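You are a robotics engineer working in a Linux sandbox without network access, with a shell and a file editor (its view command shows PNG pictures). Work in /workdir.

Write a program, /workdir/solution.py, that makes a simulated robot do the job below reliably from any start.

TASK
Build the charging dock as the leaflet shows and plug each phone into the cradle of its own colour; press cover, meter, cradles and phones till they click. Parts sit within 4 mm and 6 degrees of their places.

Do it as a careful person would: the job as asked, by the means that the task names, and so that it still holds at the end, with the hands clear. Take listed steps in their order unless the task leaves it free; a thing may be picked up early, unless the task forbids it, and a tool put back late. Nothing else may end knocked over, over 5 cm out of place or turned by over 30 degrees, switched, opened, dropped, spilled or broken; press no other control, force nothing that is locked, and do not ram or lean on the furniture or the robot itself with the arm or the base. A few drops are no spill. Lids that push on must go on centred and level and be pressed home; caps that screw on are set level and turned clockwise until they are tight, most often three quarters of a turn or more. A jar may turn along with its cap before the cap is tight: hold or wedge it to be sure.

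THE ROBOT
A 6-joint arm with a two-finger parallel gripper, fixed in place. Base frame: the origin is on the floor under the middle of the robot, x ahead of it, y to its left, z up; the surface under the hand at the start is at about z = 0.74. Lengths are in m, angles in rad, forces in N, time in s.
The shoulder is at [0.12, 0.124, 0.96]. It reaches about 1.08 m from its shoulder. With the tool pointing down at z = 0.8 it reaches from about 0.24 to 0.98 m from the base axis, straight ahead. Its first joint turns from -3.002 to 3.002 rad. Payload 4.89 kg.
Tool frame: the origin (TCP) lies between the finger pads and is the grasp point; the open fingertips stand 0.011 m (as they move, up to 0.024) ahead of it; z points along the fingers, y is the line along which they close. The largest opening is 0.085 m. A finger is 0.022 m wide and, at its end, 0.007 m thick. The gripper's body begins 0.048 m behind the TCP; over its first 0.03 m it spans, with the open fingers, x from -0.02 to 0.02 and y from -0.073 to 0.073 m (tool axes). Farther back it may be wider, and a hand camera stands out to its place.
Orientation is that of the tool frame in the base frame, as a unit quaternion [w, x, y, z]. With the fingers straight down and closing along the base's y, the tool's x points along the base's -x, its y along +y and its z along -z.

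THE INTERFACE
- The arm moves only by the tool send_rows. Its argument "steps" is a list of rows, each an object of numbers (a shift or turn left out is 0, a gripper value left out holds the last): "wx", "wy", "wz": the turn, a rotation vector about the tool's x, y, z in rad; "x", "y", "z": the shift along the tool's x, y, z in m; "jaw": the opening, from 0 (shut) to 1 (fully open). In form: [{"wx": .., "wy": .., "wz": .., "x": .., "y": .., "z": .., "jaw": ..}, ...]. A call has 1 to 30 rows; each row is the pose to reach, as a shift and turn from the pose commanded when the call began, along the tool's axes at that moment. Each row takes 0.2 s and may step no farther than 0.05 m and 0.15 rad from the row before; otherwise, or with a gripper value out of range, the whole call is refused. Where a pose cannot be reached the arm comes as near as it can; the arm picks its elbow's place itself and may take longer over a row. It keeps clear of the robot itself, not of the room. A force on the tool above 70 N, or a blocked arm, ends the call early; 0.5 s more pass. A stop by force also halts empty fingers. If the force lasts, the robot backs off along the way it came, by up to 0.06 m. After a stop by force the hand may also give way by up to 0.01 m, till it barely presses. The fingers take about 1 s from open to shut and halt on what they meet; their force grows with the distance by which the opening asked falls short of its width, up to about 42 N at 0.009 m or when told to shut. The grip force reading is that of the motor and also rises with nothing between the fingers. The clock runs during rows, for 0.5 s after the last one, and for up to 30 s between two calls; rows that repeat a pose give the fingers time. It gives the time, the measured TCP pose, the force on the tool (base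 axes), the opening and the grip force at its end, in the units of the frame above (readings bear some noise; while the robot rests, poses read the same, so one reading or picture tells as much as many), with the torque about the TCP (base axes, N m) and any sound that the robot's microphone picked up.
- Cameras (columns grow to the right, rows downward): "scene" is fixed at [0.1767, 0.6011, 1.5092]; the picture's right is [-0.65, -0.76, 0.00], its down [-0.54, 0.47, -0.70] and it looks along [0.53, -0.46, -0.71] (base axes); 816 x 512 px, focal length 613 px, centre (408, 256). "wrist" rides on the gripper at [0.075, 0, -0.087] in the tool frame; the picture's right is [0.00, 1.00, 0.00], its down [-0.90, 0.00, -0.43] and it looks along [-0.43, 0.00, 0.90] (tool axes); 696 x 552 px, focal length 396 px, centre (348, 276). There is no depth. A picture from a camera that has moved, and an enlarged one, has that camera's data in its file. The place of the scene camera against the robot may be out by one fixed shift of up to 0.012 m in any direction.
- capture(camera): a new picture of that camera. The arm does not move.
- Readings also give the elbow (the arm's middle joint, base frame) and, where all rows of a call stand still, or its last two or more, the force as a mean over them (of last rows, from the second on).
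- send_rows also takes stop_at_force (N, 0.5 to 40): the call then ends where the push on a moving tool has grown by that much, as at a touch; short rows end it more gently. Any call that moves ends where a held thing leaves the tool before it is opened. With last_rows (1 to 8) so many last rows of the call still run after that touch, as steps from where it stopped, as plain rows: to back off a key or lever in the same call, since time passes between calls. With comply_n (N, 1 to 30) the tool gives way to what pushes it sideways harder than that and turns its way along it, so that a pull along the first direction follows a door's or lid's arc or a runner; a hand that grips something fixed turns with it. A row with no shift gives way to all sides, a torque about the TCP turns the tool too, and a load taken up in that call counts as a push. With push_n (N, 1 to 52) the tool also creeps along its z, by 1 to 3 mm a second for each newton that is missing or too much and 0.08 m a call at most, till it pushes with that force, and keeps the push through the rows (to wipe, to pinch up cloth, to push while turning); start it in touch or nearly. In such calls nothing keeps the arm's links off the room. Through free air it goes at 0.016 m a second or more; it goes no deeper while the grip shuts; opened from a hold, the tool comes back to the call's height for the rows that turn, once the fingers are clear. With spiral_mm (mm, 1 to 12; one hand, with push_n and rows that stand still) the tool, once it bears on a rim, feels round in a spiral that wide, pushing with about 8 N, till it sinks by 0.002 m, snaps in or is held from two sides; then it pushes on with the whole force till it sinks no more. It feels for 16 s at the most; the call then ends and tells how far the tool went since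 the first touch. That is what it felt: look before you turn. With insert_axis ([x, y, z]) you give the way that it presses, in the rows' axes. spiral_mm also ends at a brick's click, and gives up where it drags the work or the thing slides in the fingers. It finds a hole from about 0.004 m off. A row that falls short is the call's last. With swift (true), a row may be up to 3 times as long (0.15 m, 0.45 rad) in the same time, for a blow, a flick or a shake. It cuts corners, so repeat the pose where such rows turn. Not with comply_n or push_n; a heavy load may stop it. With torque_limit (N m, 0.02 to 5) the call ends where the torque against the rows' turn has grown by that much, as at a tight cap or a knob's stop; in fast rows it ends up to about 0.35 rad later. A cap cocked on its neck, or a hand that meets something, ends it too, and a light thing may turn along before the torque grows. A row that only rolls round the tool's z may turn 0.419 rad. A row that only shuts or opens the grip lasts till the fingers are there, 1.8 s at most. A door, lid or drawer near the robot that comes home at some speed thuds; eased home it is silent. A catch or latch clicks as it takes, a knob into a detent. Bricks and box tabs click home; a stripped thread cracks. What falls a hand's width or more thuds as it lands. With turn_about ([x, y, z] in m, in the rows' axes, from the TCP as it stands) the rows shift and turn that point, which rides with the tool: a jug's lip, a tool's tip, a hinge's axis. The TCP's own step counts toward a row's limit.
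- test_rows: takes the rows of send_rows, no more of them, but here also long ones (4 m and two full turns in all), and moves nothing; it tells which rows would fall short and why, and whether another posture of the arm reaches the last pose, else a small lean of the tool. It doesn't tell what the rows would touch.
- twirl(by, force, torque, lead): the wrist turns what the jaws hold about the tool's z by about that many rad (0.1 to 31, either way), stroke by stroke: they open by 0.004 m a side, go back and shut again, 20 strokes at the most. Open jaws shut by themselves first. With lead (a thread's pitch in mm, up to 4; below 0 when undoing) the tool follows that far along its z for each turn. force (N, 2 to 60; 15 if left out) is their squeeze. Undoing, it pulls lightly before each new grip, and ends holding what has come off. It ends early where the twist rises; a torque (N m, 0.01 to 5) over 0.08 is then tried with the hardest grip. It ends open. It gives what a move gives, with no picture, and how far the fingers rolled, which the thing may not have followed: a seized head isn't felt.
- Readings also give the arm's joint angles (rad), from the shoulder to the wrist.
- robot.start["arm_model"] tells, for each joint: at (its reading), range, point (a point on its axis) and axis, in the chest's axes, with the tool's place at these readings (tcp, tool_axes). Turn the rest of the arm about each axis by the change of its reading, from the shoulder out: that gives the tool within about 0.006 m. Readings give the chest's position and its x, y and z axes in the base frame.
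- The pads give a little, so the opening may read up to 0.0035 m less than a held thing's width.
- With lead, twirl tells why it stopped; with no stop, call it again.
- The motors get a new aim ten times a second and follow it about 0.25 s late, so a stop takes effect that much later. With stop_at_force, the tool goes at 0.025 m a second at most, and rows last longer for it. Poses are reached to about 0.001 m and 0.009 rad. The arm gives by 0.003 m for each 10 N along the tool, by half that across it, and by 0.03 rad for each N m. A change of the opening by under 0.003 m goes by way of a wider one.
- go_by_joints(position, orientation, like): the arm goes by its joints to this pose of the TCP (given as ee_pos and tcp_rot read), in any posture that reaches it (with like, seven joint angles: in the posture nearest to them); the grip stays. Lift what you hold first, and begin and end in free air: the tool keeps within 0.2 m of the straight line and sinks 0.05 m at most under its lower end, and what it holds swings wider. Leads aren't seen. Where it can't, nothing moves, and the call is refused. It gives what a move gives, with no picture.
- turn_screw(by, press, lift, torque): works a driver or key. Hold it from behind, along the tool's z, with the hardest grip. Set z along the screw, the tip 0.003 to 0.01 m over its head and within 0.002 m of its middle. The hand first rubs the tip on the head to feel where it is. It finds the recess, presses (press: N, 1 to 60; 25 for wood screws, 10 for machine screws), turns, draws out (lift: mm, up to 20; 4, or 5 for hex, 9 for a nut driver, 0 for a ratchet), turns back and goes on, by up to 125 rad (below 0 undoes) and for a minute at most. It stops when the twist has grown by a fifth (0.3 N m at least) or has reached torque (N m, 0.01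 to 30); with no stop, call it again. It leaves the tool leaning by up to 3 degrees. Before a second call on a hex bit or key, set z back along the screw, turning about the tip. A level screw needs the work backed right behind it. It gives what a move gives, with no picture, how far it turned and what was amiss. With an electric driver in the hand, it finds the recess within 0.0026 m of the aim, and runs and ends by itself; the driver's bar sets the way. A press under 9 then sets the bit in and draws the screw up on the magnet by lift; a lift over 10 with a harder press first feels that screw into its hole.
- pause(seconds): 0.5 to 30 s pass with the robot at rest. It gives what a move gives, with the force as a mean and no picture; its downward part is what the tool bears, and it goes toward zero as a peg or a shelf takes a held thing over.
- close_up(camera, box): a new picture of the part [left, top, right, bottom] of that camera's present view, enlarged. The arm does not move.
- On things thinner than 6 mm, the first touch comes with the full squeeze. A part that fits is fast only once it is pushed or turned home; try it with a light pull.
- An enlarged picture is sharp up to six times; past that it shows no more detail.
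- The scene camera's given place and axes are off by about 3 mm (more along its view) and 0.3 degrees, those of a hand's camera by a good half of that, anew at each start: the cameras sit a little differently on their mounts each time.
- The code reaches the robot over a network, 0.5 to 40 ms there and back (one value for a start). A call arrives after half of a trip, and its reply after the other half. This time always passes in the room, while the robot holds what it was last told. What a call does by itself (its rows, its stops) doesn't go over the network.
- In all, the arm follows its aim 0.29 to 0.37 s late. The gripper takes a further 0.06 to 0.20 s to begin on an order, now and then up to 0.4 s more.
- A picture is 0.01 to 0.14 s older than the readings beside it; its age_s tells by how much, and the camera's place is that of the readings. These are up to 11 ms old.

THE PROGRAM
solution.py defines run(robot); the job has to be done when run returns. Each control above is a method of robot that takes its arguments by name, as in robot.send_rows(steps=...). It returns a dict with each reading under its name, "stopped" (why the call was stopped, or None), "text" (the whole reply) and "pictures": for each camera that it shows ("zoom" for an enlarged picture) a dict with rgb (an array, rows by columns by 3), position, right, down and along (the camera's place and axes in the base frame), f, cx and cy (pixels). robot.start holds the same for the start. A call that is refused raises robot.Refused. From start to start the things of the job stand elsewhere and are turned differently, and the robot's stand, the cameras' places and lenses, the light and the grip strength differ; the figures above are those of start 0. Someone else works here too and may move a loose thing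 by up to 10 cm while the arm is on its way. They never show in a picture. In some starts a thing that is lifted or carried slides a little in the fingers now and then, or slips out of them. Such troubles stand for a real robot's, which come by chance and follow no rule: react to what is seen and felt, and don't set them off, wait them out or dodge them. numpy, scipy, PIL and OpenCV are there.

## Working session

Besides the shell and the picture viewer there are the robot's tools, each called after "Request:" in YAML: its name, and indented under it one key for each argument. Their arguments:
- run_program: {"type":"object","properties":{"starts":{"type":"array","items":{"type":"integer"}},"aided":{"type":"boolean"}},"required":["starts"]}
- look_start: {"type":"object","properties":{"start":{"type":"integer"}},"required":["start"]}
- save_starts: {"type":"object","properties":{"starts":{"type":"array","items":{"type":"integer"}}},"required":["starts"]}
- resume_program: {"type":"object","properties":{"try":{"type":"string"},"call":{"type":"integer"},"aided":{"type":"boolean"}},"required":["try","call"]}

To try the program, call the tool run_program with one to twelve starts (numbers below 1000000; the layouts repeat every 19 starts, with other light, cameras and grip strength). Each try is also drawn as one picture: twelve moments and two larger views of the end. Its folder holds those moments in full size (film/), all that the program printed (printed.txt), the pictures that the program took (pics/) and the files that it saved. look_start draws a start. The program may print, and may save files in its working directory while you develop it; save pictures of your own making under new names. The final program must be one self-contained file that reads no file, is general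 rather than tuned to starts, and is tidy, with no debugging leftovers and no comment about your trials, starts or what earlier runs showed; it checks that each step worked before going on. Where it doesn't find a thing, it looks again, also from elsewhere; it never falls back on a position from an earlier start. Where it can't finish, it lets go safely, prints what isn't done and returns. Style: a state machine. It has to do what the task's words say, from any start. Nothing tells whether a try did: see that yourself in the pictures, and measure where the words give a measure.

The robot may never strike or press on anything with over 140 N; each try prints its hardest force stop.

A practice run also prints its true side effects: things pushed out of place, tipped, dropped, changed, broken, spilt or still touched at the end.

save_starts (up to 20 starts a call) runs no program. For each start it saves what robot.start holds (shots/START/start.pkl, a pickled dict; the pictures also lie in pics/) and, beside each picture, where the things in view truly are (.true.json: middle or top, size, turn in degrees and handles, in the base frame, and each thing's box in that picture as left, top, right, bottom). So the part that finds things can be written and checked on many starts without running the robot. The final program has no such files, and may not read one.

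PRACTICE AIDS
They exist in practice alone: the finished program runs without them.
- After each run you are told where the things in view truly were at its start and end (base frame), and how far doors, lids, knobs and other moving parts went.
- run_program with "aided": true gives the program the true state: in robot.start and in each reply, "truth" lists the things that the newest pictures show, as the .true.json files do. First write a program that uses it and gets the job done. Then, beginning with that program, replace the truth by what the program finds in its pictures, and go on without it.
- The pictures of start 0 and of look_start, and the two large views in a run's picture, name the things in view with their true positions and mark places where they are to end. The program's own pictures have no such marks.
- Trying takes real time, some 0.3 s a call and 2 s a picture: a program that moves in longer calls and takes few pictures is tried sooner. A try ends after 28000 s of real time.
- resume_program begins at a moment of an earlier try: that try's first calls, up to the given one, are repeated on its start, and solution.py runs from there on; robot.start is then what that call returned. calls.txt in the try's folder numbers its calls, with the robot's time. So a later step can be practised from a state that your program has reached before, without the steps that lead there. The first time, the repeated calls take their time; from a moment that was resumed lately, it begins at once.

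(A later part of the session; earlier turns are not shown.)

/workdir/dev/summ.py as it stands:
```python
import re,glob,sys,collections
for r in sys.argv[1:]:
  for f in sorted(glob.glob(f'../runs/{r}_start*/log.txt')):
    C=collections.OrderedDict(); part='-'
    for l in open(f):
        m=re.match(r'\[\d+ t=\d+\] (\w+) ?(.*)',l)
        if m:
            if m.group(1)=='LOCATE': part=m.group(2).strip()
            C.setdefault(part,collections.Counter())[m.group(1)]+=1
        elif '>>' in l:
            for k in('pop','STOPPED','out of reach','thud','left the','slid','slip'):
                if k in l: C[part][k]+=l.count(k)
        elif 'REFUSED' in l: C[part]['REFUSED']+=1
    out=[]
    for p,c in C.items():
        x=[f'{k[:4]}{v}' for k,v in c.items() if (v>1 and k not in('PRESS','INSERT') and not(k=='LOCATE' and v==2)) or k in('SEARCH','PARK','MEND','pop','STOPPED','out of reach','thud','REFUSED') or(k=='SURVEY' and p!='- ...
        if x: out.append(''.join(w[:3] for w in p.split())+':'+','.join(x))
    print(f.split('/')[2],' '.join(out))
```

View /tmp/s.png

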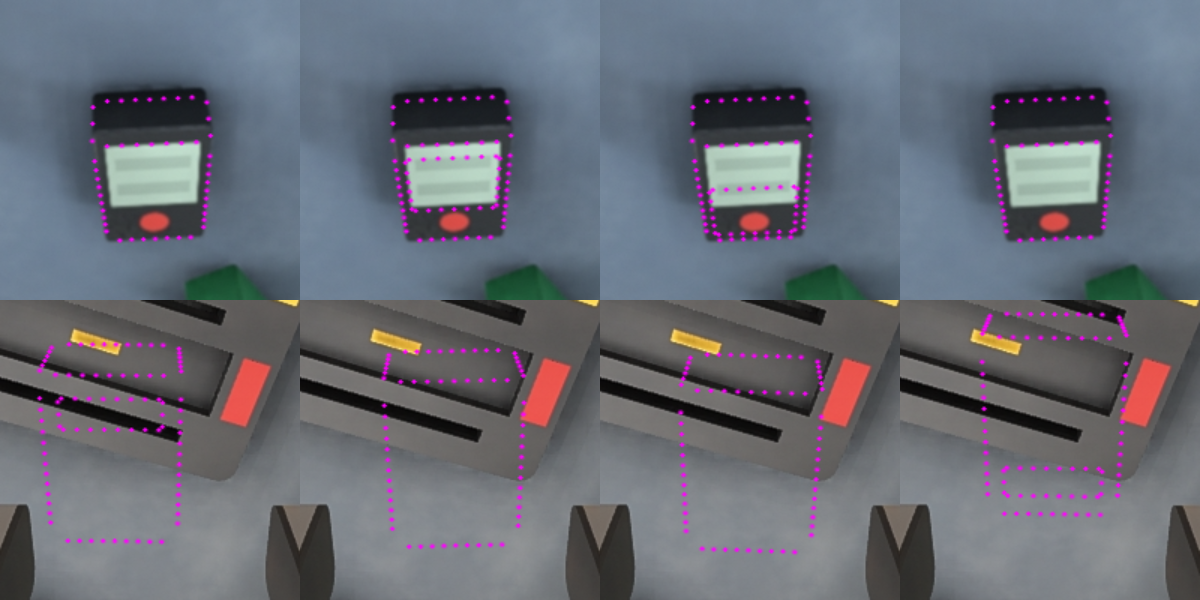

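Request:
run_program:
  starts: [95,96,97,98,99,100,101,102,103,104]

```text
start 95: the program ran to its end; ended at 705 s after 506 calls; force stops 0; side effects: none; picture: runs/032_start95/film.png
truly, at the start (base frame, m): dock base middle [0.571, 0.254, 0.752], turned 174.0 degrees; power module middle [0.802, 0.115, 0.756], turned 114.0 degrees; divider middle [0.635, -0.101, 0.787], turned -21.0 degrees; divider middle [0.667, -0.113, 0.787], turned -21.0 degrees; divider middle [0.697, -0.125, 0.787], turned -21.0 degrees; divider middle [0.727, -0.136, 0.787], turned -21.0 degrees; divider middle [0.754, -0.146, 0.787], turned -21.0 degrees; divider middle [0.784, -0.158, 0.787], turned -21.0 degrees; module cover middle [0.676, 0.079, 0.756], turned 67.0 degrees; current meter middle [0.798, 0.001, 0.75], turned 19.0 degrees; red cradle middle [0.544, 0.098, 0.754], turned -103.0 degrees; red mended phone middle [0.764, 0.488, 0.822], turned 179.0 degrees; yellow cradle middle [0.799, 0.398, 0.756], turned -93.0 degrees; yellow mended phone middle [0.844, 0.486, 0.822], turned 179.0 degrees; green cradle middle [0.877, -0.012, 0.756], turned -130.0 degrees; green mended phone middle [0.684, 0.489, 0.822], turned 179.0 degrees
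truly, at the end (base frame, m): dock base middle [0.57, 0.254, 0.752], turned 174.0 degrees; divider middle [0.709, 0.24, 0.79], turned -6.0 degrees; divider middle [0.668, 0.244, 0.79], turned -6.0 degrees; divider middle [0.623, 0.249, 0.789], turned -6.0 degrees; divider middle [0.582, 0.252, 0.789], turned -6.0 degrees; divider middle [0.539, 0.257, 0.789], turned -6.0 degrees; divider middle [0.497, 0.261, 0.788], turned -6.0 degrees; module cover middle [0.453, 0.266, 0.776], turned 174.0 degrees; current meter middle [0.453, 0.266, 0.792], turned 174.0 degrees; red cradle middle [0.688, 0.242, 0.772], turned -6.0 degrees; red mended phone middle [0.688, 0.242, 0.84], turned 174.0 degrees; yellow cradle middle [0.647, 0.246, 0.772], turned -6.0 degrees; yellow mended phone middle [0.646, 0.246, 0.84], turned 174.0 degrees; green cradle middle [0.605, 0.25, 0.771], turned -6.0 degrees; green mended phone middle [0.604, 0.25, 0.84], turned 174.0 degrees; blue cradle middle [0.563, 0.254, 0.771], turned 174.0 degrees
The dock is built and the phones are plugged in.

start 96: the program ran to its end; ended at 693 s after 495 calls; force stops 0; side effects: none; picture: runs/032_start96/film.png
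truly, at the start (base frame, m): dock base middle [0.64, 0.195, 0.753], turned -90.0 degrees; power module middle [0.78, 0.121, 0.756], turned 23.0 degrees; divider middle [0.565, -0.12, 0.787], turned 4.0 degrees; divider middle [0.6, -0.118, 0.787], turned 4.0 degrees; divider middle [0.632, -0.116, 0.787], turned 4.0 degrees; divider middle [0.664, -0.114, 0.787], turned 4.0 degrees; divider middle [0.693, -0.112, 0.787], turned 4.0 degrees; divider middle [0.725, -0.11, 0.787], turned 4.0 degrees; module cover middle [0.577, -0.023, 0.756], turned -87.0 degrees; current meter middle [0.649, -0.003, 0.75], turned 169.0 degrees; red cradle middle [0.816, 0.331, 0.756], turned -5.0 degrees; red mended phone middle [0.621, 0.499, 0.821], turned 178.0 degrees; yellow cradle middle [0.507, 0.397, 0.754], turned 126.0 degrees; yellow mended phone middle [0.701, 0.497, 0.822], turned 178.0 degrees; green cradle middle [0.423, 0.184, 0.754], turned -172.0 degrees; green mended phone middle [0.541, 0.501, 0.821], turned 178.0 degrees
truly, at the end (base frame, m): dock base middle [0.639, 0.195, 0.753], turned -90.0 degrees; divider middle [0.639, 0.122, 0.79], turned -90.0 degrees; divider middle [0.639, 0.17, 0.79], turned 90.0 degrees; divider middle [0.638, 0.209, 0.79], turned 90.0 degrees; divider middle [0.638, 0.251, 0.79], turned 90.0 degrees; divider middle [0.639, 0.293, 0.79], turned 90.0 degrees; divider middle [0.639, 0.335, 0.79], turned 90.0 degrees; module cover middle [0.639, 0.077, 0.778], turned -91.0 degrees; current meter middle [0.639, 0.077, 0.794], turned -91.0 degrees; red cradle middle [0.639, 0.314, 0.772], turned -90.0 degrees; red mended phone middle [0.639, 0.314, 0.84], turned -90.0 degrees; yellow cradle middle [0.639, 0.272, 0.772], turned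 90.0 degrees; yellow mended phone middle [0.639, 0.272, 0.84], turned -90.0 degrees; green cradle middle [0.639, 0.23, 0.772], turned -90.0 degrees; green mended phone middle [0.639, 0.23, 0.84], turned -90.0 degrees; blue cradle middle [0.639, 0.188, 0.772], turned -90.0 degrees
The dock is built and the phones are plugged in.

start 97: the program ran to its end; ended at 294 s after 187 calls; force stops 0; side effects: none; picture: runs/032_start97/film.png
truly, at the start (base frame, m): dock base middle [0.457, 0.2, 0.752], turned 5.0 degrees; power module middle [0.72, -0.09, 0.755], turned 177.0 degrees; divider middle [0.451, -0.068, 0.786], turned 35.0 degrees; divider middle [0.48, -0.048, 0.786], turned 35.0 degrees; divider middle [0.506, -0.029, 0.786], turned 35.0 degrees; divider middle [0.529, -0.012, 0.787], turned 35.0 degrees; divider middle [0.555, 0.006, 0.787], turned 35.0 degrees; divider middle [0.581, 0.025, 0.787], turned 35.0 degrees; module cover middle [0.72, 0.151, 0.756], turned -61.0 degrees; current meter middle [0.632, 0.313, 0.75], turned 95.0 degrees; red cradle middle [0.719, 0.304, 0.756], turned 166.0 degrees; red mended phone middle [0.568, 0.601, 0.822], turned 165.0 degrees; yellow cradle middle [0.516, 0.384, 0.756], turned 177.0 degrees; yellow mended phone middle [0.646, 0.581, 0.822], turned 165.0 degrees; green cradle middle [0.828, 0.051, 0.754], turned 111.0 degrees; green mended phone middle [0.491, 0.621, 0.822], turned 165.0 degrees
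truly, at the end (base frame, m): dock base middle [0.457, 0.2, 0.752], turned 5.0 degrees; power module middle [0.575, 0.212, 0.768], turned 5.0 degrees; divider middle [0.451, -0.068, 0.786], turned 35.0 degrees; divider middle [0.48, -0.048, 0.786], turned 35.0 degrees; divider middle [0.506, -0.029, 0.786], turned 35.0 degrees; divider middle [0.529, -0.012, 0.787], turned 35.0 degrees; divider middle [0.555, 0.006, 0.787], turned 35.0 degrees; divider middle [0.581, 0.025, 0.787], turned 35.0 degrees; module cover middle [0.574, 0.211, 0.778], turned 5.0 degrees; current meter middle [0.663, 0.362, 0.75], turned 93.0 degrees; red cradle middle [0.719, 0.304, 0.756], turned 166.0 degrees; red mended phone middle [0.568, 0.601, 0.822], turned 165.0 degrees; yellow cradle middle [0.516, 0.384, 0.756], turned 177.0 degrees; yellow mended phone middle [0.646, 0.581, 0.822], turned 165.0 degrees; green cradle middle [0.828, 0.051, 0.754], turned 111.0 degrees; green mended phone middle [0.491, 0.621, 0.822], turned 165.0 degrees
Not done: meter, purple cradle, blue cradle, green cradle, yellow cradle, red cradle, divider 1, divider 2, divider 3, divider 4, divider 5, divider 6, purple phone, blue phone, green phone, yellow phone, red phone

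start 98: the program ran to its end; ended at 684 s after 471 calls; force stops 0; side effects: none; picture: runs/032_start98/film.png
truly, at the start (base frame, m): dock base middle [0.663, -0.353, 0.753], turned -91.0 degrees; power module middle [0.817, -0.433, 0.756], turned -14.0 degrees; divider middle [0.523, -0.718, 0.786], turned 9.0 degrees; divider middle [0.558, -0.713, 0.786], turned 9.0 degrees; divider middle [0.589, -0.708, 0.786], turned 9.0 degrees; divider middle [0.618, -0.703, 0.787], turned 9.0 degrees; divider middle [0.649, -0.698, 0.787], turned 9.0 degrees; divider middle [0.681, -0.693, 0.787], turned 9.0 degrees; module cover middle [0.5, -0.474, 0.754], turned 32.0 degrees; current meter middle [0.708, -0.569, 0.75], turned -1.0 degrees; red cradle middle [0.52, -0.249, 0.754], turned -163.0 degrees; red mended phone middle [0.68, -0.126, 0.822], turned 177.0 degrees; yellow cradle middle [0.506, -0.093, 0.754], turned 43.0 degrees; yellow mended phone middle [0.759, -0.13, 0.822], turned 177.0 degrees; green cradle middle [0.597, -0.583, 0.756], turned -86.0 degrees; green mended phone middle [0.6, -0.122, 0.822], turned 177.0 degrees
truly, at the end (base frame, m): dock base middle [0.663, -0.353, 0.753], turned -91.0 degrees; divider middle [0.665, -0.213, 0.79], turned -91.0 degrees; divider middle [0.665, -0.255, 0.79], turned -91.0 degrees; divider middle [0.663, -0.342, 0.79], turned -91.0 degrees; divider middle [0.663, -0.38, 0.79], turned -91.0 degrees; divider middle [0.661, -0.423, 0.79], turned -91.0 degrees; module cover middle [0.661, -0.471, 0.778], turned -91.0 degrees; current meter middle [0.661, -0.471, 0.794], turned -92.0 degrees; red cradle middle [0.665, -0.234, 0.772], turned -91.0 degrees; red mended phone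 middle [0.665, -0.234, 0.84], turned -91.0 degrees; yellow cradle middle [0.664, -0.276, 0.772], turned 89.0 degrees; yellow mended phone middle [0.664, -0.276, 0.84], turned -91.0 degrees; green cradle middle [0.663, -0.318, 0.772], turned -91.0 degrees; green mended phone middle [0.663, -0.318, 0.84], turned -91.0 degrees; blue cradle middle [0.663, -0.36, 0.772], turned 89.0 degrees; blue mended phone middle [0.663, -0.36, 0.84], turned -91.0 degrees
The dock is built and the phones are plugged in.

start 99: the program ran to its end; ended at 668 s after 477 calls; force stops 0; side effects: none; picture: runs/032_start99/film.png
truly, at the start (base frame, m): dock base middle [0.649, 0.269, 0.752], turned 13.0 degrees; power module middle [0.903, 0.512, 0.756], turned 67.0 degrees; divider middle [0.554, -0.09, 0.785], turned 19.0 degrees; divider middle [0.588, -0.078, 0.785], turned 19.0 degrees; divider middle [0.618, -0.068, 0.786], turned 19.0 degrees; divider middle [0.645, -0.059, 0.786], turned 19.0 degrees; divider middle [0.675, -0.048, 0.787], turned 19.0 degrees; divider middle [0.706, -0.038, 0.787], turned 19.0 degrees; module cover middle [0.861, 0.058, 0.756], turned 152.0 degrees; current meter middle [0.696, 0.102, 0.75], turned -161.0 degrees; red cradle middle [0.91, 0.186, 0.756], turned -10.0 degrees; red mended phone middle [0.692, 0.449, 0.821], turned 175.0 degrees; yellow cradle middle [0.857, 0.601, 0.756], turned -88.0 degrees; yellow mended phone middle [0.772, 0.441, 0.822], turned 175.0 degrees; green cradle middle [0.875, -0.068, 0.756], turned -155.0 degrees; green mended phone middle [0.613, 0.456, 0.821], turned 175.0 degrees
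truly, at the end (base frame, m): dock base middle [0.649, 0.269, 0.752], turned 13.0 degrees; divider middle [0.714, 0.284, 0.789], turned 13.0 degrees; divider middle [0.673, 0.274, 0.789], turned 13.0 degrees; divider middle [0.633, 0.265, 0.789], turned 13.0 degrees; divider middle [0.593, 0.257, 0.789], turned 12.0 degrees; divider middle [0.55, 0.247, 0.788], turned 13.0 degrees; divider middle [0.51, 0.237, 0.788], turned 13.0 degrees; module cover middle [0.763, 0.295, 0.778], turned 12.0 degrees; current meter middle [0.763, 0.295, 0.794], turned 13.0 degrees; red cradle middle [0.532, 0.243, 0.77], turned -167.0 degrees; red mended phone middle [0.532, 0.243, 0.838], turned 13.0 degrees; yellow cradle middle [0.573, 0.252, 0.771], turned -167.0 degrees; yellow mended phone middle [0.573, 0.252, 0.839], turned 13.0 degrees; green cradle middle [0.614, 0.261, 0.771], turned -167.0 degrees; green mended phone middle [0.614, 0.261, 0.839], turned 13.0 degrees; blue cradle middle [0.655, 0.271, 0.771], turned -167.0 degrees
The dock is built and the phones are plugged in.

start 100: the program ran to its end; ended at 713 s after 483 calls; force stops 0; side effects: none; picture: runs/032_start100/film.png
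truly, at the start (base frame, m): dock base middle [0.59, 0.095, 0.753], turned -90.0 degrees; power module middle [0.715, 0.031, 0.756], turned -101.0 degrees; divider middle [0.596, -0.213, 0.787], turned 22.0 degrees; divider middle [0.628, -0.201, 0.787], turned 22.0 degrees; divider middle [0.658, -0.189, 0.787], turned 22.0 degrees; divider middle [0.688, -0.177, 0.787], turned 22.0 degrees; divider middle [0.715, -0.166, 0.787], turned 22.0 degrees; divider middle [0.745, -0.155, 0.787], turned 22.0 degrees; module cover middle [0.758, -0.043, 0.756], turned 111.0 degrees; current meter middle [0.789, 0.177, 0.75], turned -30.0 degrees; red cradle middle [0.392, 0.157, 0.754], turned 47.0 degrees; red mended phone middle [0.581, 0.375, 0.821], turned 171.0 degrees; yellow cradle middle [0.758, 0.417, 0.756], turned -76.0 degrees; yellow mended phone middle [0.66, 0.363, 0.822], turned 171.0 degrees; green cradle middle [0.705, 0.144, 0.756], turned 24.0 degrees; green mended phone middle [0.502, 0.387, 0.821], turned 171.0 degrees
truly, at the end (base frame, m): dock base middle [0.589, 0.095, 0.753], turned -90.0 degrees; divider middle [0.59, 0.025, 0.79], turned -89.0 degrees; divider middle [0.59, 0.067, 0.79], turned -90.0 degrees; divider middle [0.59, 0.109, 0.79], turned -90.0 degrees; divider middle [0.589, 0.154, 0.79], turned 90.0 degrees; divider middle [0.589, 0.196, 0.79], turned 90.0 degrees; divider middle [0.589, 0.235, 0.79], turned 90.0 degrees; module cover middle [0.59, -0.023, 0.778], turned -90.0 degrees; current meter middle [0.59, -0.023, 0.794], turned -90.0 degrees; red cradle middle [0.589, 0.214, 0.772], turned 90.0 degrees; red mended phone middle [0.589, 0.214, 0.84], turned -90.0 degrees; yellow cradle middle [0.589, 0.172, 0.772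], turned -90.0 degrees; yellow mended phone middle [0.589, 0.172, 0.84], turned -90.0 degrees; green cradle middle [0.589, 0.13, 0.772], turned 90.0 degrees; green mended phone middle [0.589, 0.13, 0.84], turned -90.0 degrees; blue cradle middle [0.589, 0.088, 0.772], turned -90.0 degrees
The dock is built and the phones are plugged in.

start 101: the program ran to its end; ended at 744 s after 528 calls; force stops 0; side effects: none; picture: runs/032_start101/film.png
truly, at the start (base frame, m): dock base middle [0.69, 0.195, 0.753], turned -90.0 degrees; power module middle [0.527, 0.16, 0.754], turned -98.0 degrees; divider middle [0.636, -0.045, 0.787], turned -16.0 degrees; divider middle [0.67, -0.055, 0.787], turned -16.0 degrees; divider middle [0.701, -0.064, 0.787], turned -16.0 degrees; divider middle [0.731, -0.072, 0.787], turned -16.0 degrees; divider middle [0.759, -0.08, 0.787], turned -16.0 degrees; divider middle [0.79, -0.089, 0.787], turned -16.0 degrees; module cover middle [0.889, -0.096, 0.756], turned 114.0 degrees; current meter middle [0.823, -0.216, 0.748], turned 5.0 degrees; red cradle middle [0.873, 0.081, 0.756], turned -15.0 degrees; red mended phone middle [0.638, 0.437, 0.821], turned -179.0 degrees; yellow cradle middle [0.871, 0.288, 0.756], turned -66.0 degrees; yellow mended phone middle [0.718, 0.438, 0.822], turned -179.0 degrees; green cradle middle [0.531, 0.254, 0.754], turned -47.0 degrees; green mended phone middle [0.558, 0.436, 0.821], turned -179.0 degrees
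truly, at the end (base frame, m): dock base middle [0.689, 0.195, 0.753], turned -90.0 degrees; divider middle [0.689, 0.335, 0.79], turned 90.0 degrees; divider middle [0.689, 0.293, 0.79], turned 90.0 degrees; divider middle [0.689, 0.252, 0.79], turned 90.0 degrees; divider middle [0.69, 0.209, 0.79], turned 90.0 degrees; divider middle [0.69, 0.17, 0.79], turned 90.0 degrees; divider middle [0.689, 0.125, 0.79], turned -90.0 degrees; module cover middle [0.689, 0.077, 0.778], turned -90.0 degrees; current meter middle [0.689, 0.077, 0.794], turned -90.0 degrees; red cradle middle [0.689, 0.314, 0.772], turned -89.0 degrees; red mended phone middle [0.689, 0.314, 0.84], turned -89.0 degrees; yellow cradle middle [0.689, 0.272, 0.772], turned -90.0 degrees; yellow mended phone middle [0.689, 0.272, 0.84], turned -90.0 degrees; green cradle middle [0.689, 0.23, 0.772], turned -90.0 degrees; green mended phone middle [0.689, 0.23, 0.84], turned -90.0 degrees; blue cradle middle [0.689, 0.188, 0.772], turned -90.0 degrees
The dock is built and the phones are plugged in.

start 102: the program ran to its end; ended at 745 s after 499 calls; force stops 0; side effects: none; picture: runs/032_start102/film.png
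truly, at the start (base frame, m): dock base middle [0.627, 0.133, 0.753], turned 66.0 degrees; power module middle [0.82, 0.18, 0.756], turned -89.0 degrees; divider middle [0.649, -0.139, 0.787], turned -3.0 degrees; divider middle [0.684, -0.141, 0.787], turned -3.0 degrees; divider middle [0.716, -0.142, 0.787], turned -3.0 degrees; divider middle [0.748, -0.144, 0.787], turned -3.0 degrees; divider middle [0.777, -0.145, 0.787], turned -3.0 degrees; divider middle [0.809, -0.147, 0.787], turned -3.0 degrees; module cover middle [0.835, 0.075, 0.756], turned -61.0 degrees; current meter middle [0.434, -0.008, 0.748], turned -95.0 degrees; red cradle middle [0.811, 0.262, 0.756], turned -77.0 degrees; red mended phone middle [0.633, 0.454, 0.821], turned 167.0 degrees; yellow cradle middle [0.789, 0.39, 0.756], turned 160.0 degrees; yellow mended phone middle [0.711, 0.436, 0.822], turned 167.0 degrees; green cradle middle [0.7, 0.344, 0.756], turned 95.0 degrees; green mended phone middle [0.556, 0.473, 0.821], turned 167.0 degrees
truly, at the end (base frame, m): dock base middle [0.627, 0.133, 0.753], turned 66.0 degrees; divider middle [0.568, 0.003, 0.79], turned 66.0 degrees; divider middle [0.587, 0.044, 0.79], turned 66.0 degrees; red cradle middle [0.578, 0.024, 0.772], turned -114.0 degrees; red mended phone middle [0.578, 0.024, 0.84], turned 66.0 degrees; yellow cradle middle [0.595, 0.063, 0.772], turned 66.0 degrees; yellow mended phone middle [0.595, 0.063, 0.84], turned 66.0 degrees; green cradle middle [0.612, 0.101, 0.772], turned 66.0 degrees; green mended phone middle [0.612, 0.101, 0.84], turned 66.0 degrees; blue cradle middle [0.629, 0.139, 0.772], turned 66.0 degrees; blue mended phone middle [0.629, 0.139, 0.84], turned 66.0 degrees; purple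 cradle middle [0.646, 0.178, 0.772], turned 66.0 degrees; purple mended phone middle [0.646, 0.178, 0.84], turned 66.0 degrees; divider stand middle [0.73, -0.143, 0.753], turned -93.0 degrees
The dock is built and the phones are plugged in.

start 103: the program ran to its end; ended at 675 s after 501 calls; force stops 0; side effects: none; picture: runs/032_start103/film.png
truly, at the start (base frame, m): dock base middle [0.59, 0.074, 0.752], turned -108.0 degrees; power module middle [0.583, 0.289, 0.755], turned -101.0 degrees; divider middle [0.614, -0.16, 0.787], turned -18.0 degrees; divider middle [0.647, -0.171, 0.787], turned -18.0 degrees; divider middle [0.678, -0.181, 0.787], turned -18.0 degrees; divider middle [0.708, -0.191, 0.787], turned -18.0 degrees; divider middle [0.736, -0.2, 0.787], turned -18.0 degrees; divider middle [0.766, -0.21, 0.787], turned -18.0 degrees; module cover middle [0.793, -0.048, 0.756], turned -27.0 degrees; current meter middle [0.87, -0.143, 0.75], turned -154.0 degrees; red cradle middle [0.83, 0.19, 0.756], turned -96.0 degrees; red mended phone middle [0.635, 0.428, 0.821], turned -165.0 degrees; yellow cradle middle [0.833, 0.295, 0.756], turned 38.0 degrees; yellow mended phone middle [0.712, 0.449, 0.822], turned -165.0 degrees; green cradle middle [0.83, 0.146, 0.756], turned -90.0 degrees; green mended phone middle [0.558, 0.408, 0.821], turned -165.0 degrees
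truly, at the end (base frame, m): dock base middle [0.589, 0.074, 0.752], turned -108.0 degrees; divider middle [0.631, 0.204, 0.79], turned 72.0 degrees; divider middle [0.617, 0.165, 0.79], turned 72.0 degrees; divider middle [0.605, 0.126, 0.789], turned 72.0 degrees; divider middle [0.593, 0.087, 0.789], turned 72.0 degrees; divider middle [0.58, 0.047, 0.789], turned 72.0 degrees; divider middle [0.567, 0.005, 0.789], turned 72.0 degrees; module cover middle [0.553, -0.039, 0.776], turned -108.0 degrees; current meter middle [0.553, -0.039, 0.792], turned -109.0 degrees; red cradle middle [0.625, 0.187, 0.772], turned -108.0 degrees; red mended phone middle [0.625, 0.187, 0.84], turned -107.0 degrees; yellow cradle middle [0.612, 0.147, 0.772], turned 72.0 degrees; yellow mended phone middle [0.612, 0.147, 0.84], turned -108.0 degrees; green cradle middle [0.6, 0.107, 0.771], turned -108.0 degrees; green mended phone middle [0.599, 0.107, 0.839], turned -108.0 degrees; blue cradle middle [0.587, 0.067, 0.771], turned -108.0 degrees
The dock is built and the phones are plugged in.

start 104: the program ran to its end; ended at 689 s after 496 calls; force stops 0; side effects: none; picture: runs/032_start104/film.png
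truly, at the start (base frame, m): dock base middle [0.427, 0.284, 0.752], turned 0.0 degrees; power module middle [0.384, 0.177, 0.754], turned 37.0 degrees; divider middle [0.512, -0.048, 0.787], turned -29.0 degrees; divider middle [0.542, -0.065, 0.787], turned -29.0 degrees; divider middle [0.57, -0.08, 0.787], turned -29.0 degrees; divider middle [0.598, -0.096, 0.787], turned -29.0 degrees; divider middle [0.624, -0.11, 0.787], turned -29.0 degrees; divider middle [0.652, -0.125, 0.787], turned -29.0 degrees; module cover middle [0.699, 0.143, 0.756], turned 125.0 degrees; current meter middle [0.393, -0.036, 0.748], turned 167.0 degrees; red cradle middle [0.48, 0.114, 0.756], turned -14.0 degrees; red mended phone middle [0.54, 0.419, 0.821], turned 179.0 degrees; yellow cradle middle [0.698, 0.494, 0.756], turned -172.0 degrees; yellow mended phone middle [0.62, 0.419, 0.822], turned 179.0 degrees; green cradle middle [0.555, 0.074, 0.756], turned -142.0 degrees; green mended phone middle [0.46, 0.42, 0.821], turned 179.0 degrees
truly, at the end (base frame, m): dock base middle [0.426, 0.284, 0.752], turned 0.0 degrees; divider middle [0.286, 0.283, 0.788], turned 0.0 degrees; divider middle [0.325, 0.283, 0.788], turned 0.0 degrees; divider middle [0.368, 0.284, 0.789], turned 0.0 degrees; divider middle [0.409, 0.284, 0.789], turned 0.0 degrees; divider middle [0.451, 0.284, 0.789], turned 0.0 degrees; divider middle [0.493, 0.284, 0.789], turned 0.0 degrees; module cover middle [0.544, 0.284, 0.778], turned 0.0 degrees; current meter middle [0.544, 0.284, 0.794], turned 1.0 degrees; red cradle middle [0.307, 0.283, 0.77], turned 0.0 degrees; red mended phone middle [0.306, 0.283, 0.838], turned 0.0 degrees; yellow cradle middle [0.349, 0.283, 0.771], turned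 -180.0 degrees; yellow mended phone middle [0.348, 0.283, 0.839], turned 0.0 degrees; green cradle middle [0.391, 0.283, 0.771], turned 0.0 degrees; green mended phone middle [0.39, 0.283, 0.839], turned 0.0 degrees; blue cradle middle [0.433, 0.284, 0.771], turned 0.0 degrees
The dock is built and the phones are plugged in.
```

```bash
cd /workdir/dev; export OMP_NUM_THREADS=1; python summ.py 032; awk '/LOCATE meter/{f=1} f' ../runs/032_start97/log.txt | cut -c1-200 | head -120
```

```text
032_start100 met:CHEC2 purpho:CHEC2 blupho:CHEC2 grepho:CHEC2,pop1 yelpho:CHEC2 redpho:CHEC2
032_start101 powmod:GRAS2,CARR2,STOP1,left2 met:CHEC2 redcra:GRAS2,CARR2,STOP1,left2,SEAR1 div6:AIM2 purpho:CHEC2 blupho:CHEC2 grepho:CHEC2 yelpho:CHEC2 redpho:CHEC2
032_start102 met:CHEC2 grecra:LOCA3,GRAS2,SEAR1 purpho:CHEC2 blupho:CHEC2 grepho:CHEC2 yelpho:CHEC2 redpho:CHEC2
032_start103 met:CHEC2 blucra:SEAR1 purpho:CHEC2 blupho:CHEC2 grepho:CHEC2 yelpho:CHEC2 redpho:CHEC2
032_start104 met:CHEC2 purpho:CHEC2 blupho:CHEC2 grepho:CHEC2 yelpho:CHEC2 redpho:CHEC2
032_start95 met:CHEC2 yelcra:GRAS2,PARK1,STOP1 purpho:CHEC2 blupho:CHEC2 grepho:CHEC2 yelpho:CHEC2,pop1 redpho:CHEC2
032_start96 met:CHEC2 purpho:CHEC2 blupho:CHEC2 grepho:CHEC2 yelpho:CHEC2 redpho:CHEC2
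032_start97 met:LOCA13,GRAS12,SEAR1,SURV3
032_start98 met:CHEC2 purpho:CHEC2 blupho:CHEC2 grepho:CHEC2 yelpho:CHEC2 redpho:CHEC2
032_start99 met:CHEC2 purpho:CHEC2 blupho:CHEC2 grepho:CHEC2 yelpho:CHEC2 redpho:CHEC2
[65 t=118] LOCATE meter
  fit m013 d= meter [ 0.5 3.6 1.1 -0.5 0.1 27.3] merit 0.90 sup 0.93 seen 0.70
  grip w 30 yaw 5 roll 0.00 pitch -0.00 at [631.3 310.6 764.6] up [ 0. -0.1 100. ] 
[67 t=122] GRASP 
  grip 0.0 F 33.7 [-0. 0.1 0.1]
  asked 43.0
  grip 42.4 F 0.0 [-0.2 -0.2 -0.1]
[72 t=128] LOCATE meter
  fit m014 d= meter [10. 0.4 0.3 -0. -0. 44.7] merit 0.01 sup 0.05 seen 0.70
  grip w 30 yaw 5 roll 0.00 pitch -0.00 at [631.3 310.6 764.6] up [ 0. -0.1 100. ] 
[74 t=129] SEARCH 
  search meter True [664.2 361.2 764. ]
  recover meter True None [664.2 361.2 764. ]
[76 t=132] LOCATE meter
  fit m015 d= meter [-0.2 2.7 0.7 -0.5 0. 9. ] merit 0.95 sup 0.97 seen 0.70
  grip w 30 yaw 3 roll 0.00 pitch -0.00 at [661.5 360.8 764.7] up [ 0. -0.1 100. ] 
[78 t=136] GRASP 
  grip 0.0 F 26.4 [-0.1 -0.2 0.1]
  asked 43.0
  grip 43.5 F 0.1 [-0.1 0.2 -0.2]
[83 t=142] LOCATE meter
  fit m016 d= meter [-0.2 -0.1 0.2 -0.2 0. 3. ] merit 0.95 sup 0.98 seen 0.70
  grip w 30 yaw 3 roll -0.00 pitch -0.00 at [661.6 360.7 764.9] up [ -0. -0.1 100. ] 
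[85 t=143] GRASP 
  grip 0.3 F 33.7 [-0.1 0. -0. ]
  asked 43.0
  grip 43.4 F 0.1 [-0.1 -0.1 -0.1]
[90 t=150] SURVEY 
[101 t=166] LOCATE meter
  fit m017 d= meter [ 0.3 3.6 -0.3 -0.2 0. 19.6] merit 0.96 sup 0.99 seen 0.70
  grip w 30 yaw 3 roll 0.00 pitch -0.00 at [661.4 360.6 765.1] up [ 0. -0.1 100. ] 
[103 t=176] GRASP 
  grip 0.2 F 31.7 [-0.1 -0.2 0.6]
  asked 43.0
  grip 42.9 F 0.0 [-0.1 -0.2 0.3]
[108 t=182] LOCATE meter
  fit m018 d= meter [ 0.6 -0.5 0. -0.4 0. -3.1] merit 0.97 sup 1.00 seen 0.70
  grip w 30 yaw 3 roll 0.00 pitch -0.00 at [661.9 361.3 765.1] up [ 0. -0.2 100. ] 
[110 t=183] GRASP 
  grip 0.2 F 31.9 [ 0. 0. -0.1]
  asked 43.0
  grip 43.3 F 0.0 [ 0. 0. -0.2]
[115 t=189] LOCATE meter
  fit m019 d= meter [ 0.1 0.2 -0. -0.4 0. -2. ] merit 0.96 sup 0.99 seen 0.70
  grip w 30 yaw 3 roll 0.00 pitch -0.00 at [661.7 361.4 765.1] up [ 0. -0.2 100. ] 
[117 t=190] GRASP 
  grip 0.0 F 31.2 [ 0.1 -0.2 0.1]
  asked 43.0
  grip 42.7 F 0.0 [0. 0. 0.1]
[122 t=197] SURVEY 
[133 t=214] LOCATE meter
  fit m020 d= meter [-0.8 3.1 0.4 -0.1 0. -1.1] merit 0.96 sup 0.99 seen 0.70
  grip w 30 yaw 3 roll 0.00 pitch -0.00 at [662.1 359.6 764.9] up [ 0. -0.2 100. ] 
[135 t=225] GRASP 
  grip 0.0 F 34.2 [ 0.1 -0.1 0. ]
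  asked 43.0
  grip 43.6 F 0.0 [-0.1 0.1 0.1]
[140 t=231] LOCATE meter
  fit m021 d= meter [-0.1 -0. 0. -0.2 0. 4.3] merit 0.95 sup 0.98 seen 0.70
  grip w 30 yaw 3 roll 0.00 pitch -0.00 at [662.1 359.5 765. ] up [ 0. -0.2 100. ] 
[142 t=232] GRASP 
  grip 0.1 F 31.3 [ 0.1 0.1 -0. ]
  asked 43.0
  grip 42.8 F 0.0 [0.1 0.1 0.1]
[147 t=239] LOCATE meter
  fit m022 d= meter [-0.1 0.1 0.3 -0.3 0.1 0.8] merit 0.96 sup 0.99 seen 0.70
  grip w 30 yaw 3 roll 0.00 pitch -0.00 at [662. 359.4 765.3] up [ 0. -0.3 100. ] 
[149 t=240] GRASP 
  grip 0.0 F 30.4 [ 0.1 -0.1 0.1]
  asked 43.0
  grip 42.9 F 0.0 [ 0. -0.1 0.1]
[154 t=246] SURVEY 
[165 t=262] LOCATE meter
  fit m023 d= meter [ 0.4 3.6 -0.2 -0.2 -0. 23.6] merit 0.96 sup 0.99 seen 0.70
  grip w 30 yaw 3 roll 0.00 pitch -0.00 at [661.9 359.7 765. ] up [ 0.1 -0.3 100. ] 
[167 t=272] GRASP 
  grip 0.0 F 33.5 [ 0.1 -0. 0.1]
  asked 43.0
  grip 43.0 F 0.1 [-0.1 0.2 -0.2]
[172 t=278] LOCATE meter
  fit m024 d= meter [ 0.1 -0.1 0. 0.1 0. -0.3] merit 0.96 sup 0.99 seen 0.70
  grip w 30 yaw 3 roll 0.00 pitch -0.00 at [662. 359.8 765. ] up [ 0. -0.3 100. ] 
[174 t=279] GRASP 
  grip 0.0 F 33.9 [-0.2 -0.2 0.1]
  asked 43.0
  grip 43.6 F 0.0 [ 0. -0.1 0.1]
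[179 t=285] LOCATE meter
  fit m025 d= meter [-0.2 0. 0.3 0.1 0. -1.5] merit 0.93 sup 0.96 seen 0.70
  grip w 30 yaw 3 roll 0.00 pitch -0.00 at [662. 359.6 765.2] up [ 0. -0.3 100. ] 
[181 t=286] GRASP 
  grip 0.1 F 29.5 [ 0. 0. -0.1]
  asked 43.0
  grip 42.8 F 0.2 [-0.2 0. -0.1]
[186 t=293] FINISH 
```

View /workdir/runs/032_start97/film.png

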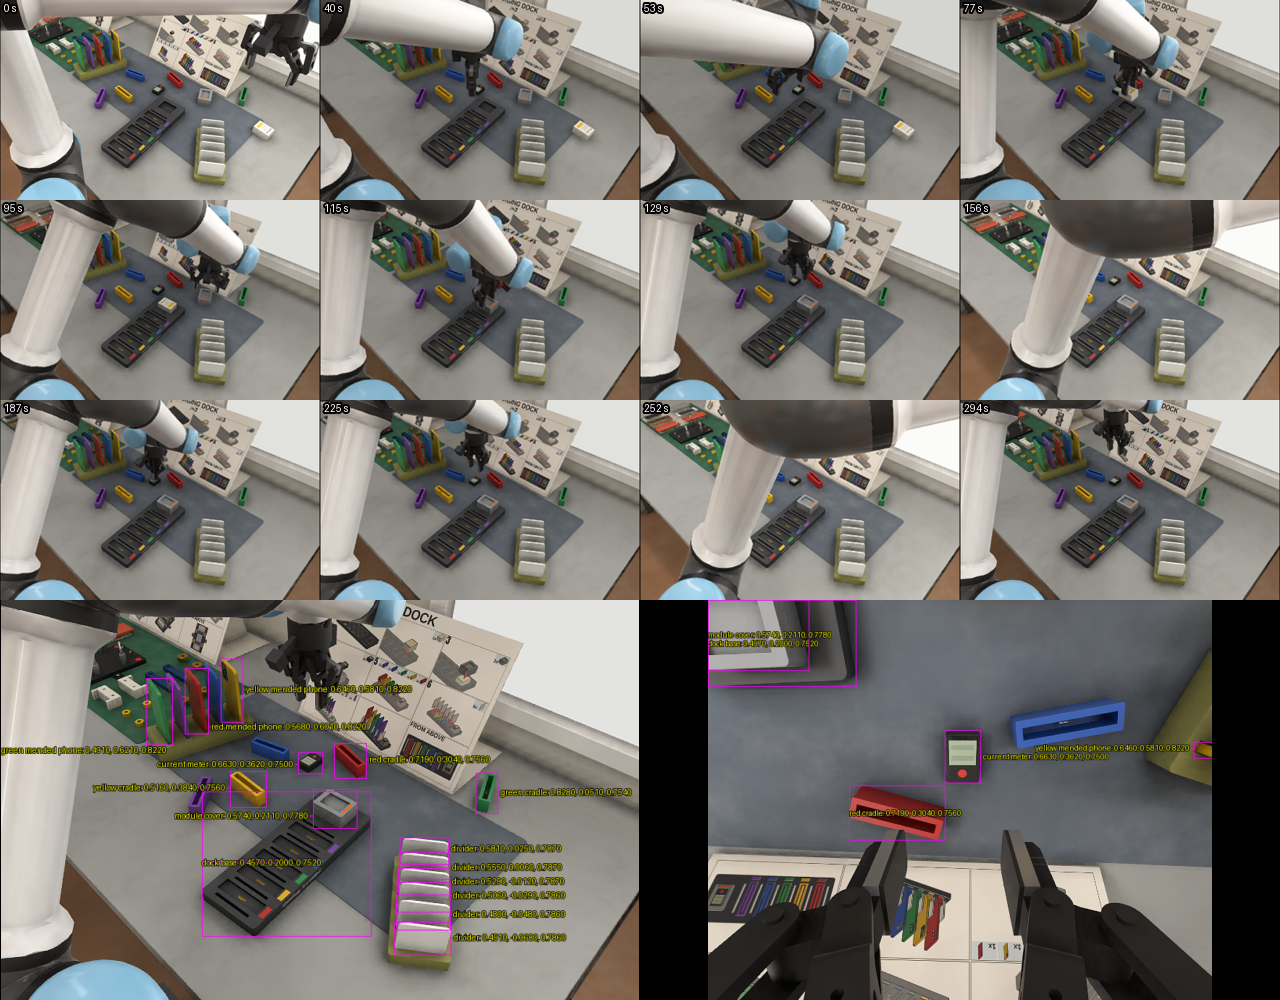

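```bash
cd /workdir/dev; head -75 ../runs/032_start97/log.txt | cut -c1-200; grep -h calib ../runs/032_*/log.txt ../runs/02[46]_*/log.txt
```

```text
[0 t=0] SURVEY 
  cpu 23
[10 t=12] CALIBRATE 
  calib 5 [ 0.4 1.6 -3.8 0.3 1.4 0.8] 0.67 [459.4 199.5 769.8 -1.9 -4.4 88.6]
  cpu 8
[20 t=53] LOCATE power module
  fit m001 d= power module [ 4.2 -2.6 -0.9 -1.3 -0.1 0.7] merit 0.87 sup 0.88 seen 0.67
  grip w 40 yaw -93 roll 0.00 pitch 0.00 at [717.4 -90.5 775. ] up [ -0.1 -0.4 100. ] 
[22 t=65] GRASP 
  grip 39.8 F 40.4 [0. 0.1 0.2]
[26 t=70] CARRY 
[27 t=77] ALIGN 
  fit m002 d= dock [-0.4 0.3 -0.1 -0.2 -0.1 1.8] merit 0.83 sup 0.98 seen 0.52
  fit m003 d= power module [ 1.6 -0.4 1.2 -32.2 -2.8 -0.7] merit 0.95 sup 0.96 seen 0.59
  fit m004 d= power module [ 1.6 -0.4 1.2 -32.3 -3.2 -0.8] merit 0.95 sup 0.96 seen 0.59
[32 t=79] AIM 
  cmd [-0. -0. 13.] is [-1.6 -1.6 13.6] [-1 -5 0] F [ 0.3 -0.4 -0.9]
  cmd [ 1.1 1.1 13. ] is [ 0.2 -0. 14.2] [-1 -5 0] F [ 0. 0.1 -0.9]
[34 t=82] INSERT 
  cmd [1. 1.1 6.5] is [0.8 0.3 8.7] [ 2 -6 2] F [-1.7 -0.9 3. ]
  cmd [0.8 1.1 2.5] is [0.4 0.1 2.9] [-1 3 0] F [-2.9 -0.8 9.2]
[36 t=84] PRESS 
  cmd [0.5 1. 1. ] is [0.4 0.4 1.4] [-2 5 0] F [-2.3 -1.3 -0.3]
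  cmd [ 0.3 0.9 -0.5] is [0.5 0. 0.8] [ 0 -1 -1] F [-0.7 -0.6 1.4]
  cmd [ 0.2 0.9 -2. ] is [0.4 0. 0.7] [ 3 -1 -1] F [-1.1 -0.9 4.6]
[41 t=90] CHECK 
  keys ['stopped', 'text', 'taken', 'pictures']
  fit m005 d= dock [-0. -0.7 -0. -0. -0.2 0.1] merit 0.81 sup 0.98 seen 0.47
  fit m006 d= power module [ 0.4 0.1 1. 1.5 -2.3 1.1] merit 0.99 sup 1.00 seen 0.59
[42 t=90] LOCATE cover
  fit m007 d= cover [-1.2 -2.3 0.4 2. 0. 0.9] merit 0.96 sup 0.98 seen 0.75
  grip w 48 yaw 29 roll -0.00 pitch -0.00 at [720.4 149.1 776.6] up [ 0. 0.3 100. ] 
[44 t=94] GRASP 
  grip 47.8 F 41.6 [-0.3 -0.1 1.6]
[48 t=100] CARRY 
[49 t=103] ALIGN 
  fit m008 d= dock [-0.1 1. -0.1 -0.2 -0.1 -0.2] merit 0.84 sup 0.99 seen 0.46
  fit m009 d= cover [ 1.5 0.3 -0.3 5.2 3.1 0.7] merit 0.79 sup 0.98 seen 0.70
  fit m010 d= cover [ 1.5 0.3 -0.3 5.2 3.8 0.8] merit 0.79 sup 0.98 seen 0.70
[54 t=105] AIM 
  cmd [-0. -0. 21.] is [-0. -0.2 21.4] [ 2 -1 -2] F [-0.1 0.1 -0.4]
[55 t=106] INSERT 
  cmd [ 0. 0.1 14.5] is [ 0.2 -0.3 15.2] [ 2 -1 -2] F [ 0.2 -0. -0.6]
  cmd [ 0. 0.1 10.5] is [-0.3 0.5 12.2] [ 2 -1 -2] F [-0.2 0. -0.2]
  cmd [0. 0.1 6.5] is [ 0.4 -0.2 7.8] [ 2 -1 -2] F [ 0.2 -0. -0.3]
  cmd [0. 0.1 2.5] is [ 0.3 -0.4 3.6] [ 2 -1 -2] F [ 0.1 -0.1 -0.1]
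[59 t=111] PRESS 
  cmd [0. 0.1 1. ] is [ 0.4 -0.2 2.3] [ 2 -1 -2] F [-0.3 -0. -0.1]
  cmd [ 0. 0.1 -0.5] is [ 0.2 -0.3 1.1] [ 2 -1 -2] F [-0.5 0.1 2.2]
  >> 62 ['heard: snap']
  cmd [ 0. 0.1 -2. ] is [-0.3 -0.2 0.1] [ 6 0 -4] F [-2.8 -2.4 5.7]
[64 t=118] CHECK 
  fit m011 d= dock [ 0.2 -0.2 0.2 0.3 -0.1 -0.4] merit 0.84 sup 0.99 seen 0.41
  fit m012 d= cover [-0.5 -0.3 0.5 4.4 -0.8 -1.9] merit 0.98 sup 1.00 seen 0.75
[65 t=118] LOCATE meter
  fit m013 d= meter [ 0.5 3.6 1.1 -0.5 0.1 27.3] merit 0.90 sup 0.93 seen 0.70
  grip w 30 yaw 5 roll 0.00 pitch -0.00 at [631.3 310.6 764.6] up [ 0. -0.1 100. ] 
[67 t=122] GRASP 
  grip 0.0 F 33.7 [-0. 0.1 0.1]
  asked 43.0
  grip 42.4 F 0.0 [-0.2 -0.2 -0.1]
[72 t=128] LOCATE meter
  fit m014 d= meter [10. 0.4 0.3 -0. -0. 44.7] merit 0.01 sup 0.05 seen 0.70
  grip w 30 yaw 5 roll 0.00 pitch -0.00 at [631.3 310.6 764.6] up [ 0. -0.1 100. ] 
[74 t=129] SEARCH 
  search meter True [664.2 361.2 764. ]
  recover meter True None [664.2 361.2 764. ]
[76 t=132] LOCATE meter
  fit m015 d= meter [-0.2 2.7 0.7 -0.5 0. 9. ] merit 0.95 sup 0.97 seen 0.70
  grip w 30 yaw 3 roll 0.00 pitch -0.00 at [661.5 360.8 764.7] up [ 0. -0.1 100. ] 
[78 t=136] GRASP 
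  grip 0.0 F 26.4 [-0.1 -0.2 0.1]
  asked 43.0
  grip 43.5 F 0.1 [-0.1 0.2 -0.2]
[83 t=142] LOCATE meter
  calib 5 [ 0. -1.4 -1.4 0.4 -1.8 1.8] 1.00 [ 590.2 95. 763.8 0.1 0.4 -1572.8]
  calib 5 [ 0. -1.7 3.7 0.2 -2. -0.3] 0.99 [ 690.2 194.9 763.6 -0.1 0.2 -1567.3]
  calib 5 [-1.6 -0.9 0.9 -1.2 -1.1 2.1] 1.00 [ 627.2 132.9 763.2 -1.7 -1. 1154.6]
  calib 5 [ 0.3 -2.4 1.6 0.2 -0.5 0.6] 0.99 [ 590.1 73.9 762.5 8.3 3.3 -1881.3]
  calib 5 [-1.3 -0.5 0.1 0.8 2.2 0.3] 1.00 [426.8 284.3 763.4 -0. -8. 3.8]
  calib 5 [-1.8 -0.2 -1.3 -1.1 -1.8 -0.6] 0.99 [ 571.1 253.9 762.8 -13. 2. 3036.5]
  calib 5 [-0.2 0.6 2.5 2.3 1.2 1.4] 1.00 [ 640.2 195.2 763.9 0.9 -0.7 -1570.5]
  calib 5 [ 0.4 1.6 -3.8 0.3 1.4 0.8] 0.67 [459.4 199.5 769.8 -1.9 -4.4 88.6]
  calib 4 [ 1. -0.3 -1.3 -3.2 -1.1 0.9] 1.00 [ 663.1 -353.2 763.3 -0.6 -0.1 -1590.8]
  calib 5 [ 0.4 -0.3 -2. -2.9 3.7 0.3] 0.99 [649. 269.2 762.9 1.2 -8.1 221.4]
  calib 5 [-0.2 0.3 2.9 -2.2 -1.3 0.4] 0.99 [ 640.2 195. 763.5 0. 0.5 -1569.8]
  calib 5 [-0. 1.3 -2.3 -2.8 -0.2 -0.5] 1.00 [ 540.2 195.3 764. 0.9 -0.5 -1570.1]
  calib 5 [ 0.3 0.6 -1. 3.6 1.8 -3. ] 0.99 [ 571. 254.1 762.9 -11.7 2.4 3042.7]
  calib 5 [ 0.9 -1.8 -2. 0.4 -0.5 0.1] 0.99 [ 640.1 195.3 763.4 -0.1 0.8 -1572.4]
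  calib 5 [-0.5 -0.7 -1. -0.4 -2.4 -0.9] 0.99 [456.9 200.2 762.7 0.2 -8. 94.2]
  calib 4 [ 1. -0.1 0. 0.9 -0.5 -0.7] 0.99 [ 663.5 -352.8 763.5 0.9 -0.7 -1586.2]
  calib 5 [-1.2 0.1 -0.2 2.1 0.5 -0.9] 0.99 [649. 269.2 763.2 1.5 -8.8 220. ]
  calib 5 [-0.2 -1.8 -3.1 0.5 0.3 -0.9] 0.98 [ 590.1 95.4 764.2 -1.5 2.1 -1572.7]
  calib 5 [-0.7 0.7 -0.3 -3.5 -2.8 -1.8] 0.96 [ 690.4 195.1 764.2 2.2 -1.9 -1568.9]
  calib 5 [-1.9 -0.7 1.1 0.4 -3.3 0.5] 0.99 [ 627.2 133.3 763.5 -0.1 -1.7 1153.8]
  calib 5 [-2.3 -0.7 -0. -0.1 -1.7 0.9] 0.98 [ 568.8 176.9 762.5 -20. -18. 1438.1]
  calib 5 [-1.6 0.8 -1.2 3. 0.9 1.4] 0.99 [ 500.2 169.9 762.6 1.6 -7.7 1142.7]
  calib 5 [ 0.8 1. -3.4 -1.7 -2.5 -1. ] 0.99 [ 640.1 95.3 764.2 0.4 0.2 -1570.5]
  calib 5 [ 0.3 -1.5 1.1 -1.6 -1.7 0.3] 0.99 [ 640.3 195.3 763.8 0.5 0.2 -1568.8]
  calib 5 [-0.1 -0.2 0.7 -5.9 3.1 3.2] 0.91 [ 590.2 95. 763.2 0. 0.5 -1571.4]
  calib 5 [-0.1 -1.6 -0.9 1.3 -1.7 -2.2] 0.99 [ 627.1 25.9 763. 12.7 3.9 -2905.7]
  calib 5 [ 0.7 -0.9 -4.8 0.7 1.7 -1.1] 0.99 [ 445.1 61.9 763.1 -13.4 1.9 3098.1]
  calib 5 [-0.2 -0.7 -2.1 1. -2.4 -1.1] 1.00 [ 540.2 194.9 763.9 1.6 -2.5 -1566.4]
```

```bash
cd /workdir/dev; ls ../runs/032_start97/pics | head -30; head -22 ../runs/032_start97/calls.txt | cut -c1-160; cat ../runs/032_start97/pics/$(ls ../runs/032_start97/pics | grep json | sed -n 9p); ls ../runs; du -sh ../runs
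```

```text
000_scene.json
000_scene.png
000_wrist.json
000_wrist.png
002_wrist.json
002_wrist.png
005_wrist.json
005_wrist.png
007_wrist.json
007_wrist.png
009_wrist.json
009_wrist.png
012_wrist.json
012_wrist.png
015_zoom.json
015_zoom.png
017_zoom.json
017_zoom.png
020_zoom.json
020_zoom.png
022_zoom.json
022_zoom.png
025_zoom.json
025_zoom.png
028_wrist.json
028_wrist.png
037_wrist.json
037_wrist.png
038_zoom.json
038_zoom.png
1 3.5 s send_rows
2 3.5 s capture
3 5.6 s send_rows
4 5.6 s capture
5 7.6 s send_rows
6 7.7 s capture
7 9.5 s send_rows
8 9.5 s capture
9 11.5 s send_rows
10 11.6 s capture
11 40.4 s send_rows
12 40.4 s close_up
13 43.0 s send_rows
14 43.1 s close_up
15 45.9 s send_rows
16 46.0 s close_up
17 49.2 s send_rows
18 49.2 s close_up
19 52.9 s send_rows
20 52.9 s close_up
21 64.6 s send_rows
22 64.6 s capture
{"position": [0.4444, 0.1287, 1.045], "right": [-0.9849, 0.1728, -0.0011], "down": [0.1625, 0.9281, 0.3348], "along": [0.0589, 0.3295, -0.9423], "f": 552.3, "cx": 362.6, "cy": 354.8, "age_s": 0.089}002_start0
003_start0
004_start0
005_start0
006_start17
007_start17
008_start17
009_start13
010_start5
011_start5
012_start5
013_start13
013_start5
014_start13
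015_start11
015_start4
016_start19
016_start20
016_start21
016_start22
016_start23
016_start24
016_start25
016_start26
016_start27
016_start28
017_start29
017_start30
017_start31
017_start32
017_start33
017_start34
017_start35
017_start36
017_start37
018_start5
019_start0
019_start1
019_start2
019_start5
020_start0
020_start1
020_start2
020_start41
020_start42
020_start44
020_start45
020_start46
021_start47
021_start48
021_start49
021_start50
021_start51
021_start52
021_start53
021_start54
021_start55
021_start56
022_start48
022_start53
022_start57
022_start58
022_start59
022_start60
022_start61
022_start62
022_start63
022_start64
023_start65
023_start66
023_start67
023_start68
023_start69
023_start70
023_start71
023_start72
023_start73
023_start74
024_start71
024_start75
024_start76
024_start77
024_start78
024_start79
024_start80
024_start81
024_start82
024_start83
025_start76
025_start77
025_start80
025_start84
025_start85
025_start86
026_start87
026_start88
026_start89
026_start90
026_start91
026_start92
026_start93
026_start94
027_start87
027_start93
028_start87
028_start93
029_start93
030_start87
030_start93
031_start87
031_start90
032_start100
032_start101
032_start102
032_start103
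032_start104
032_start95
032_start96
032_start97
032_start98
032_start99
2.4G	../runs
```

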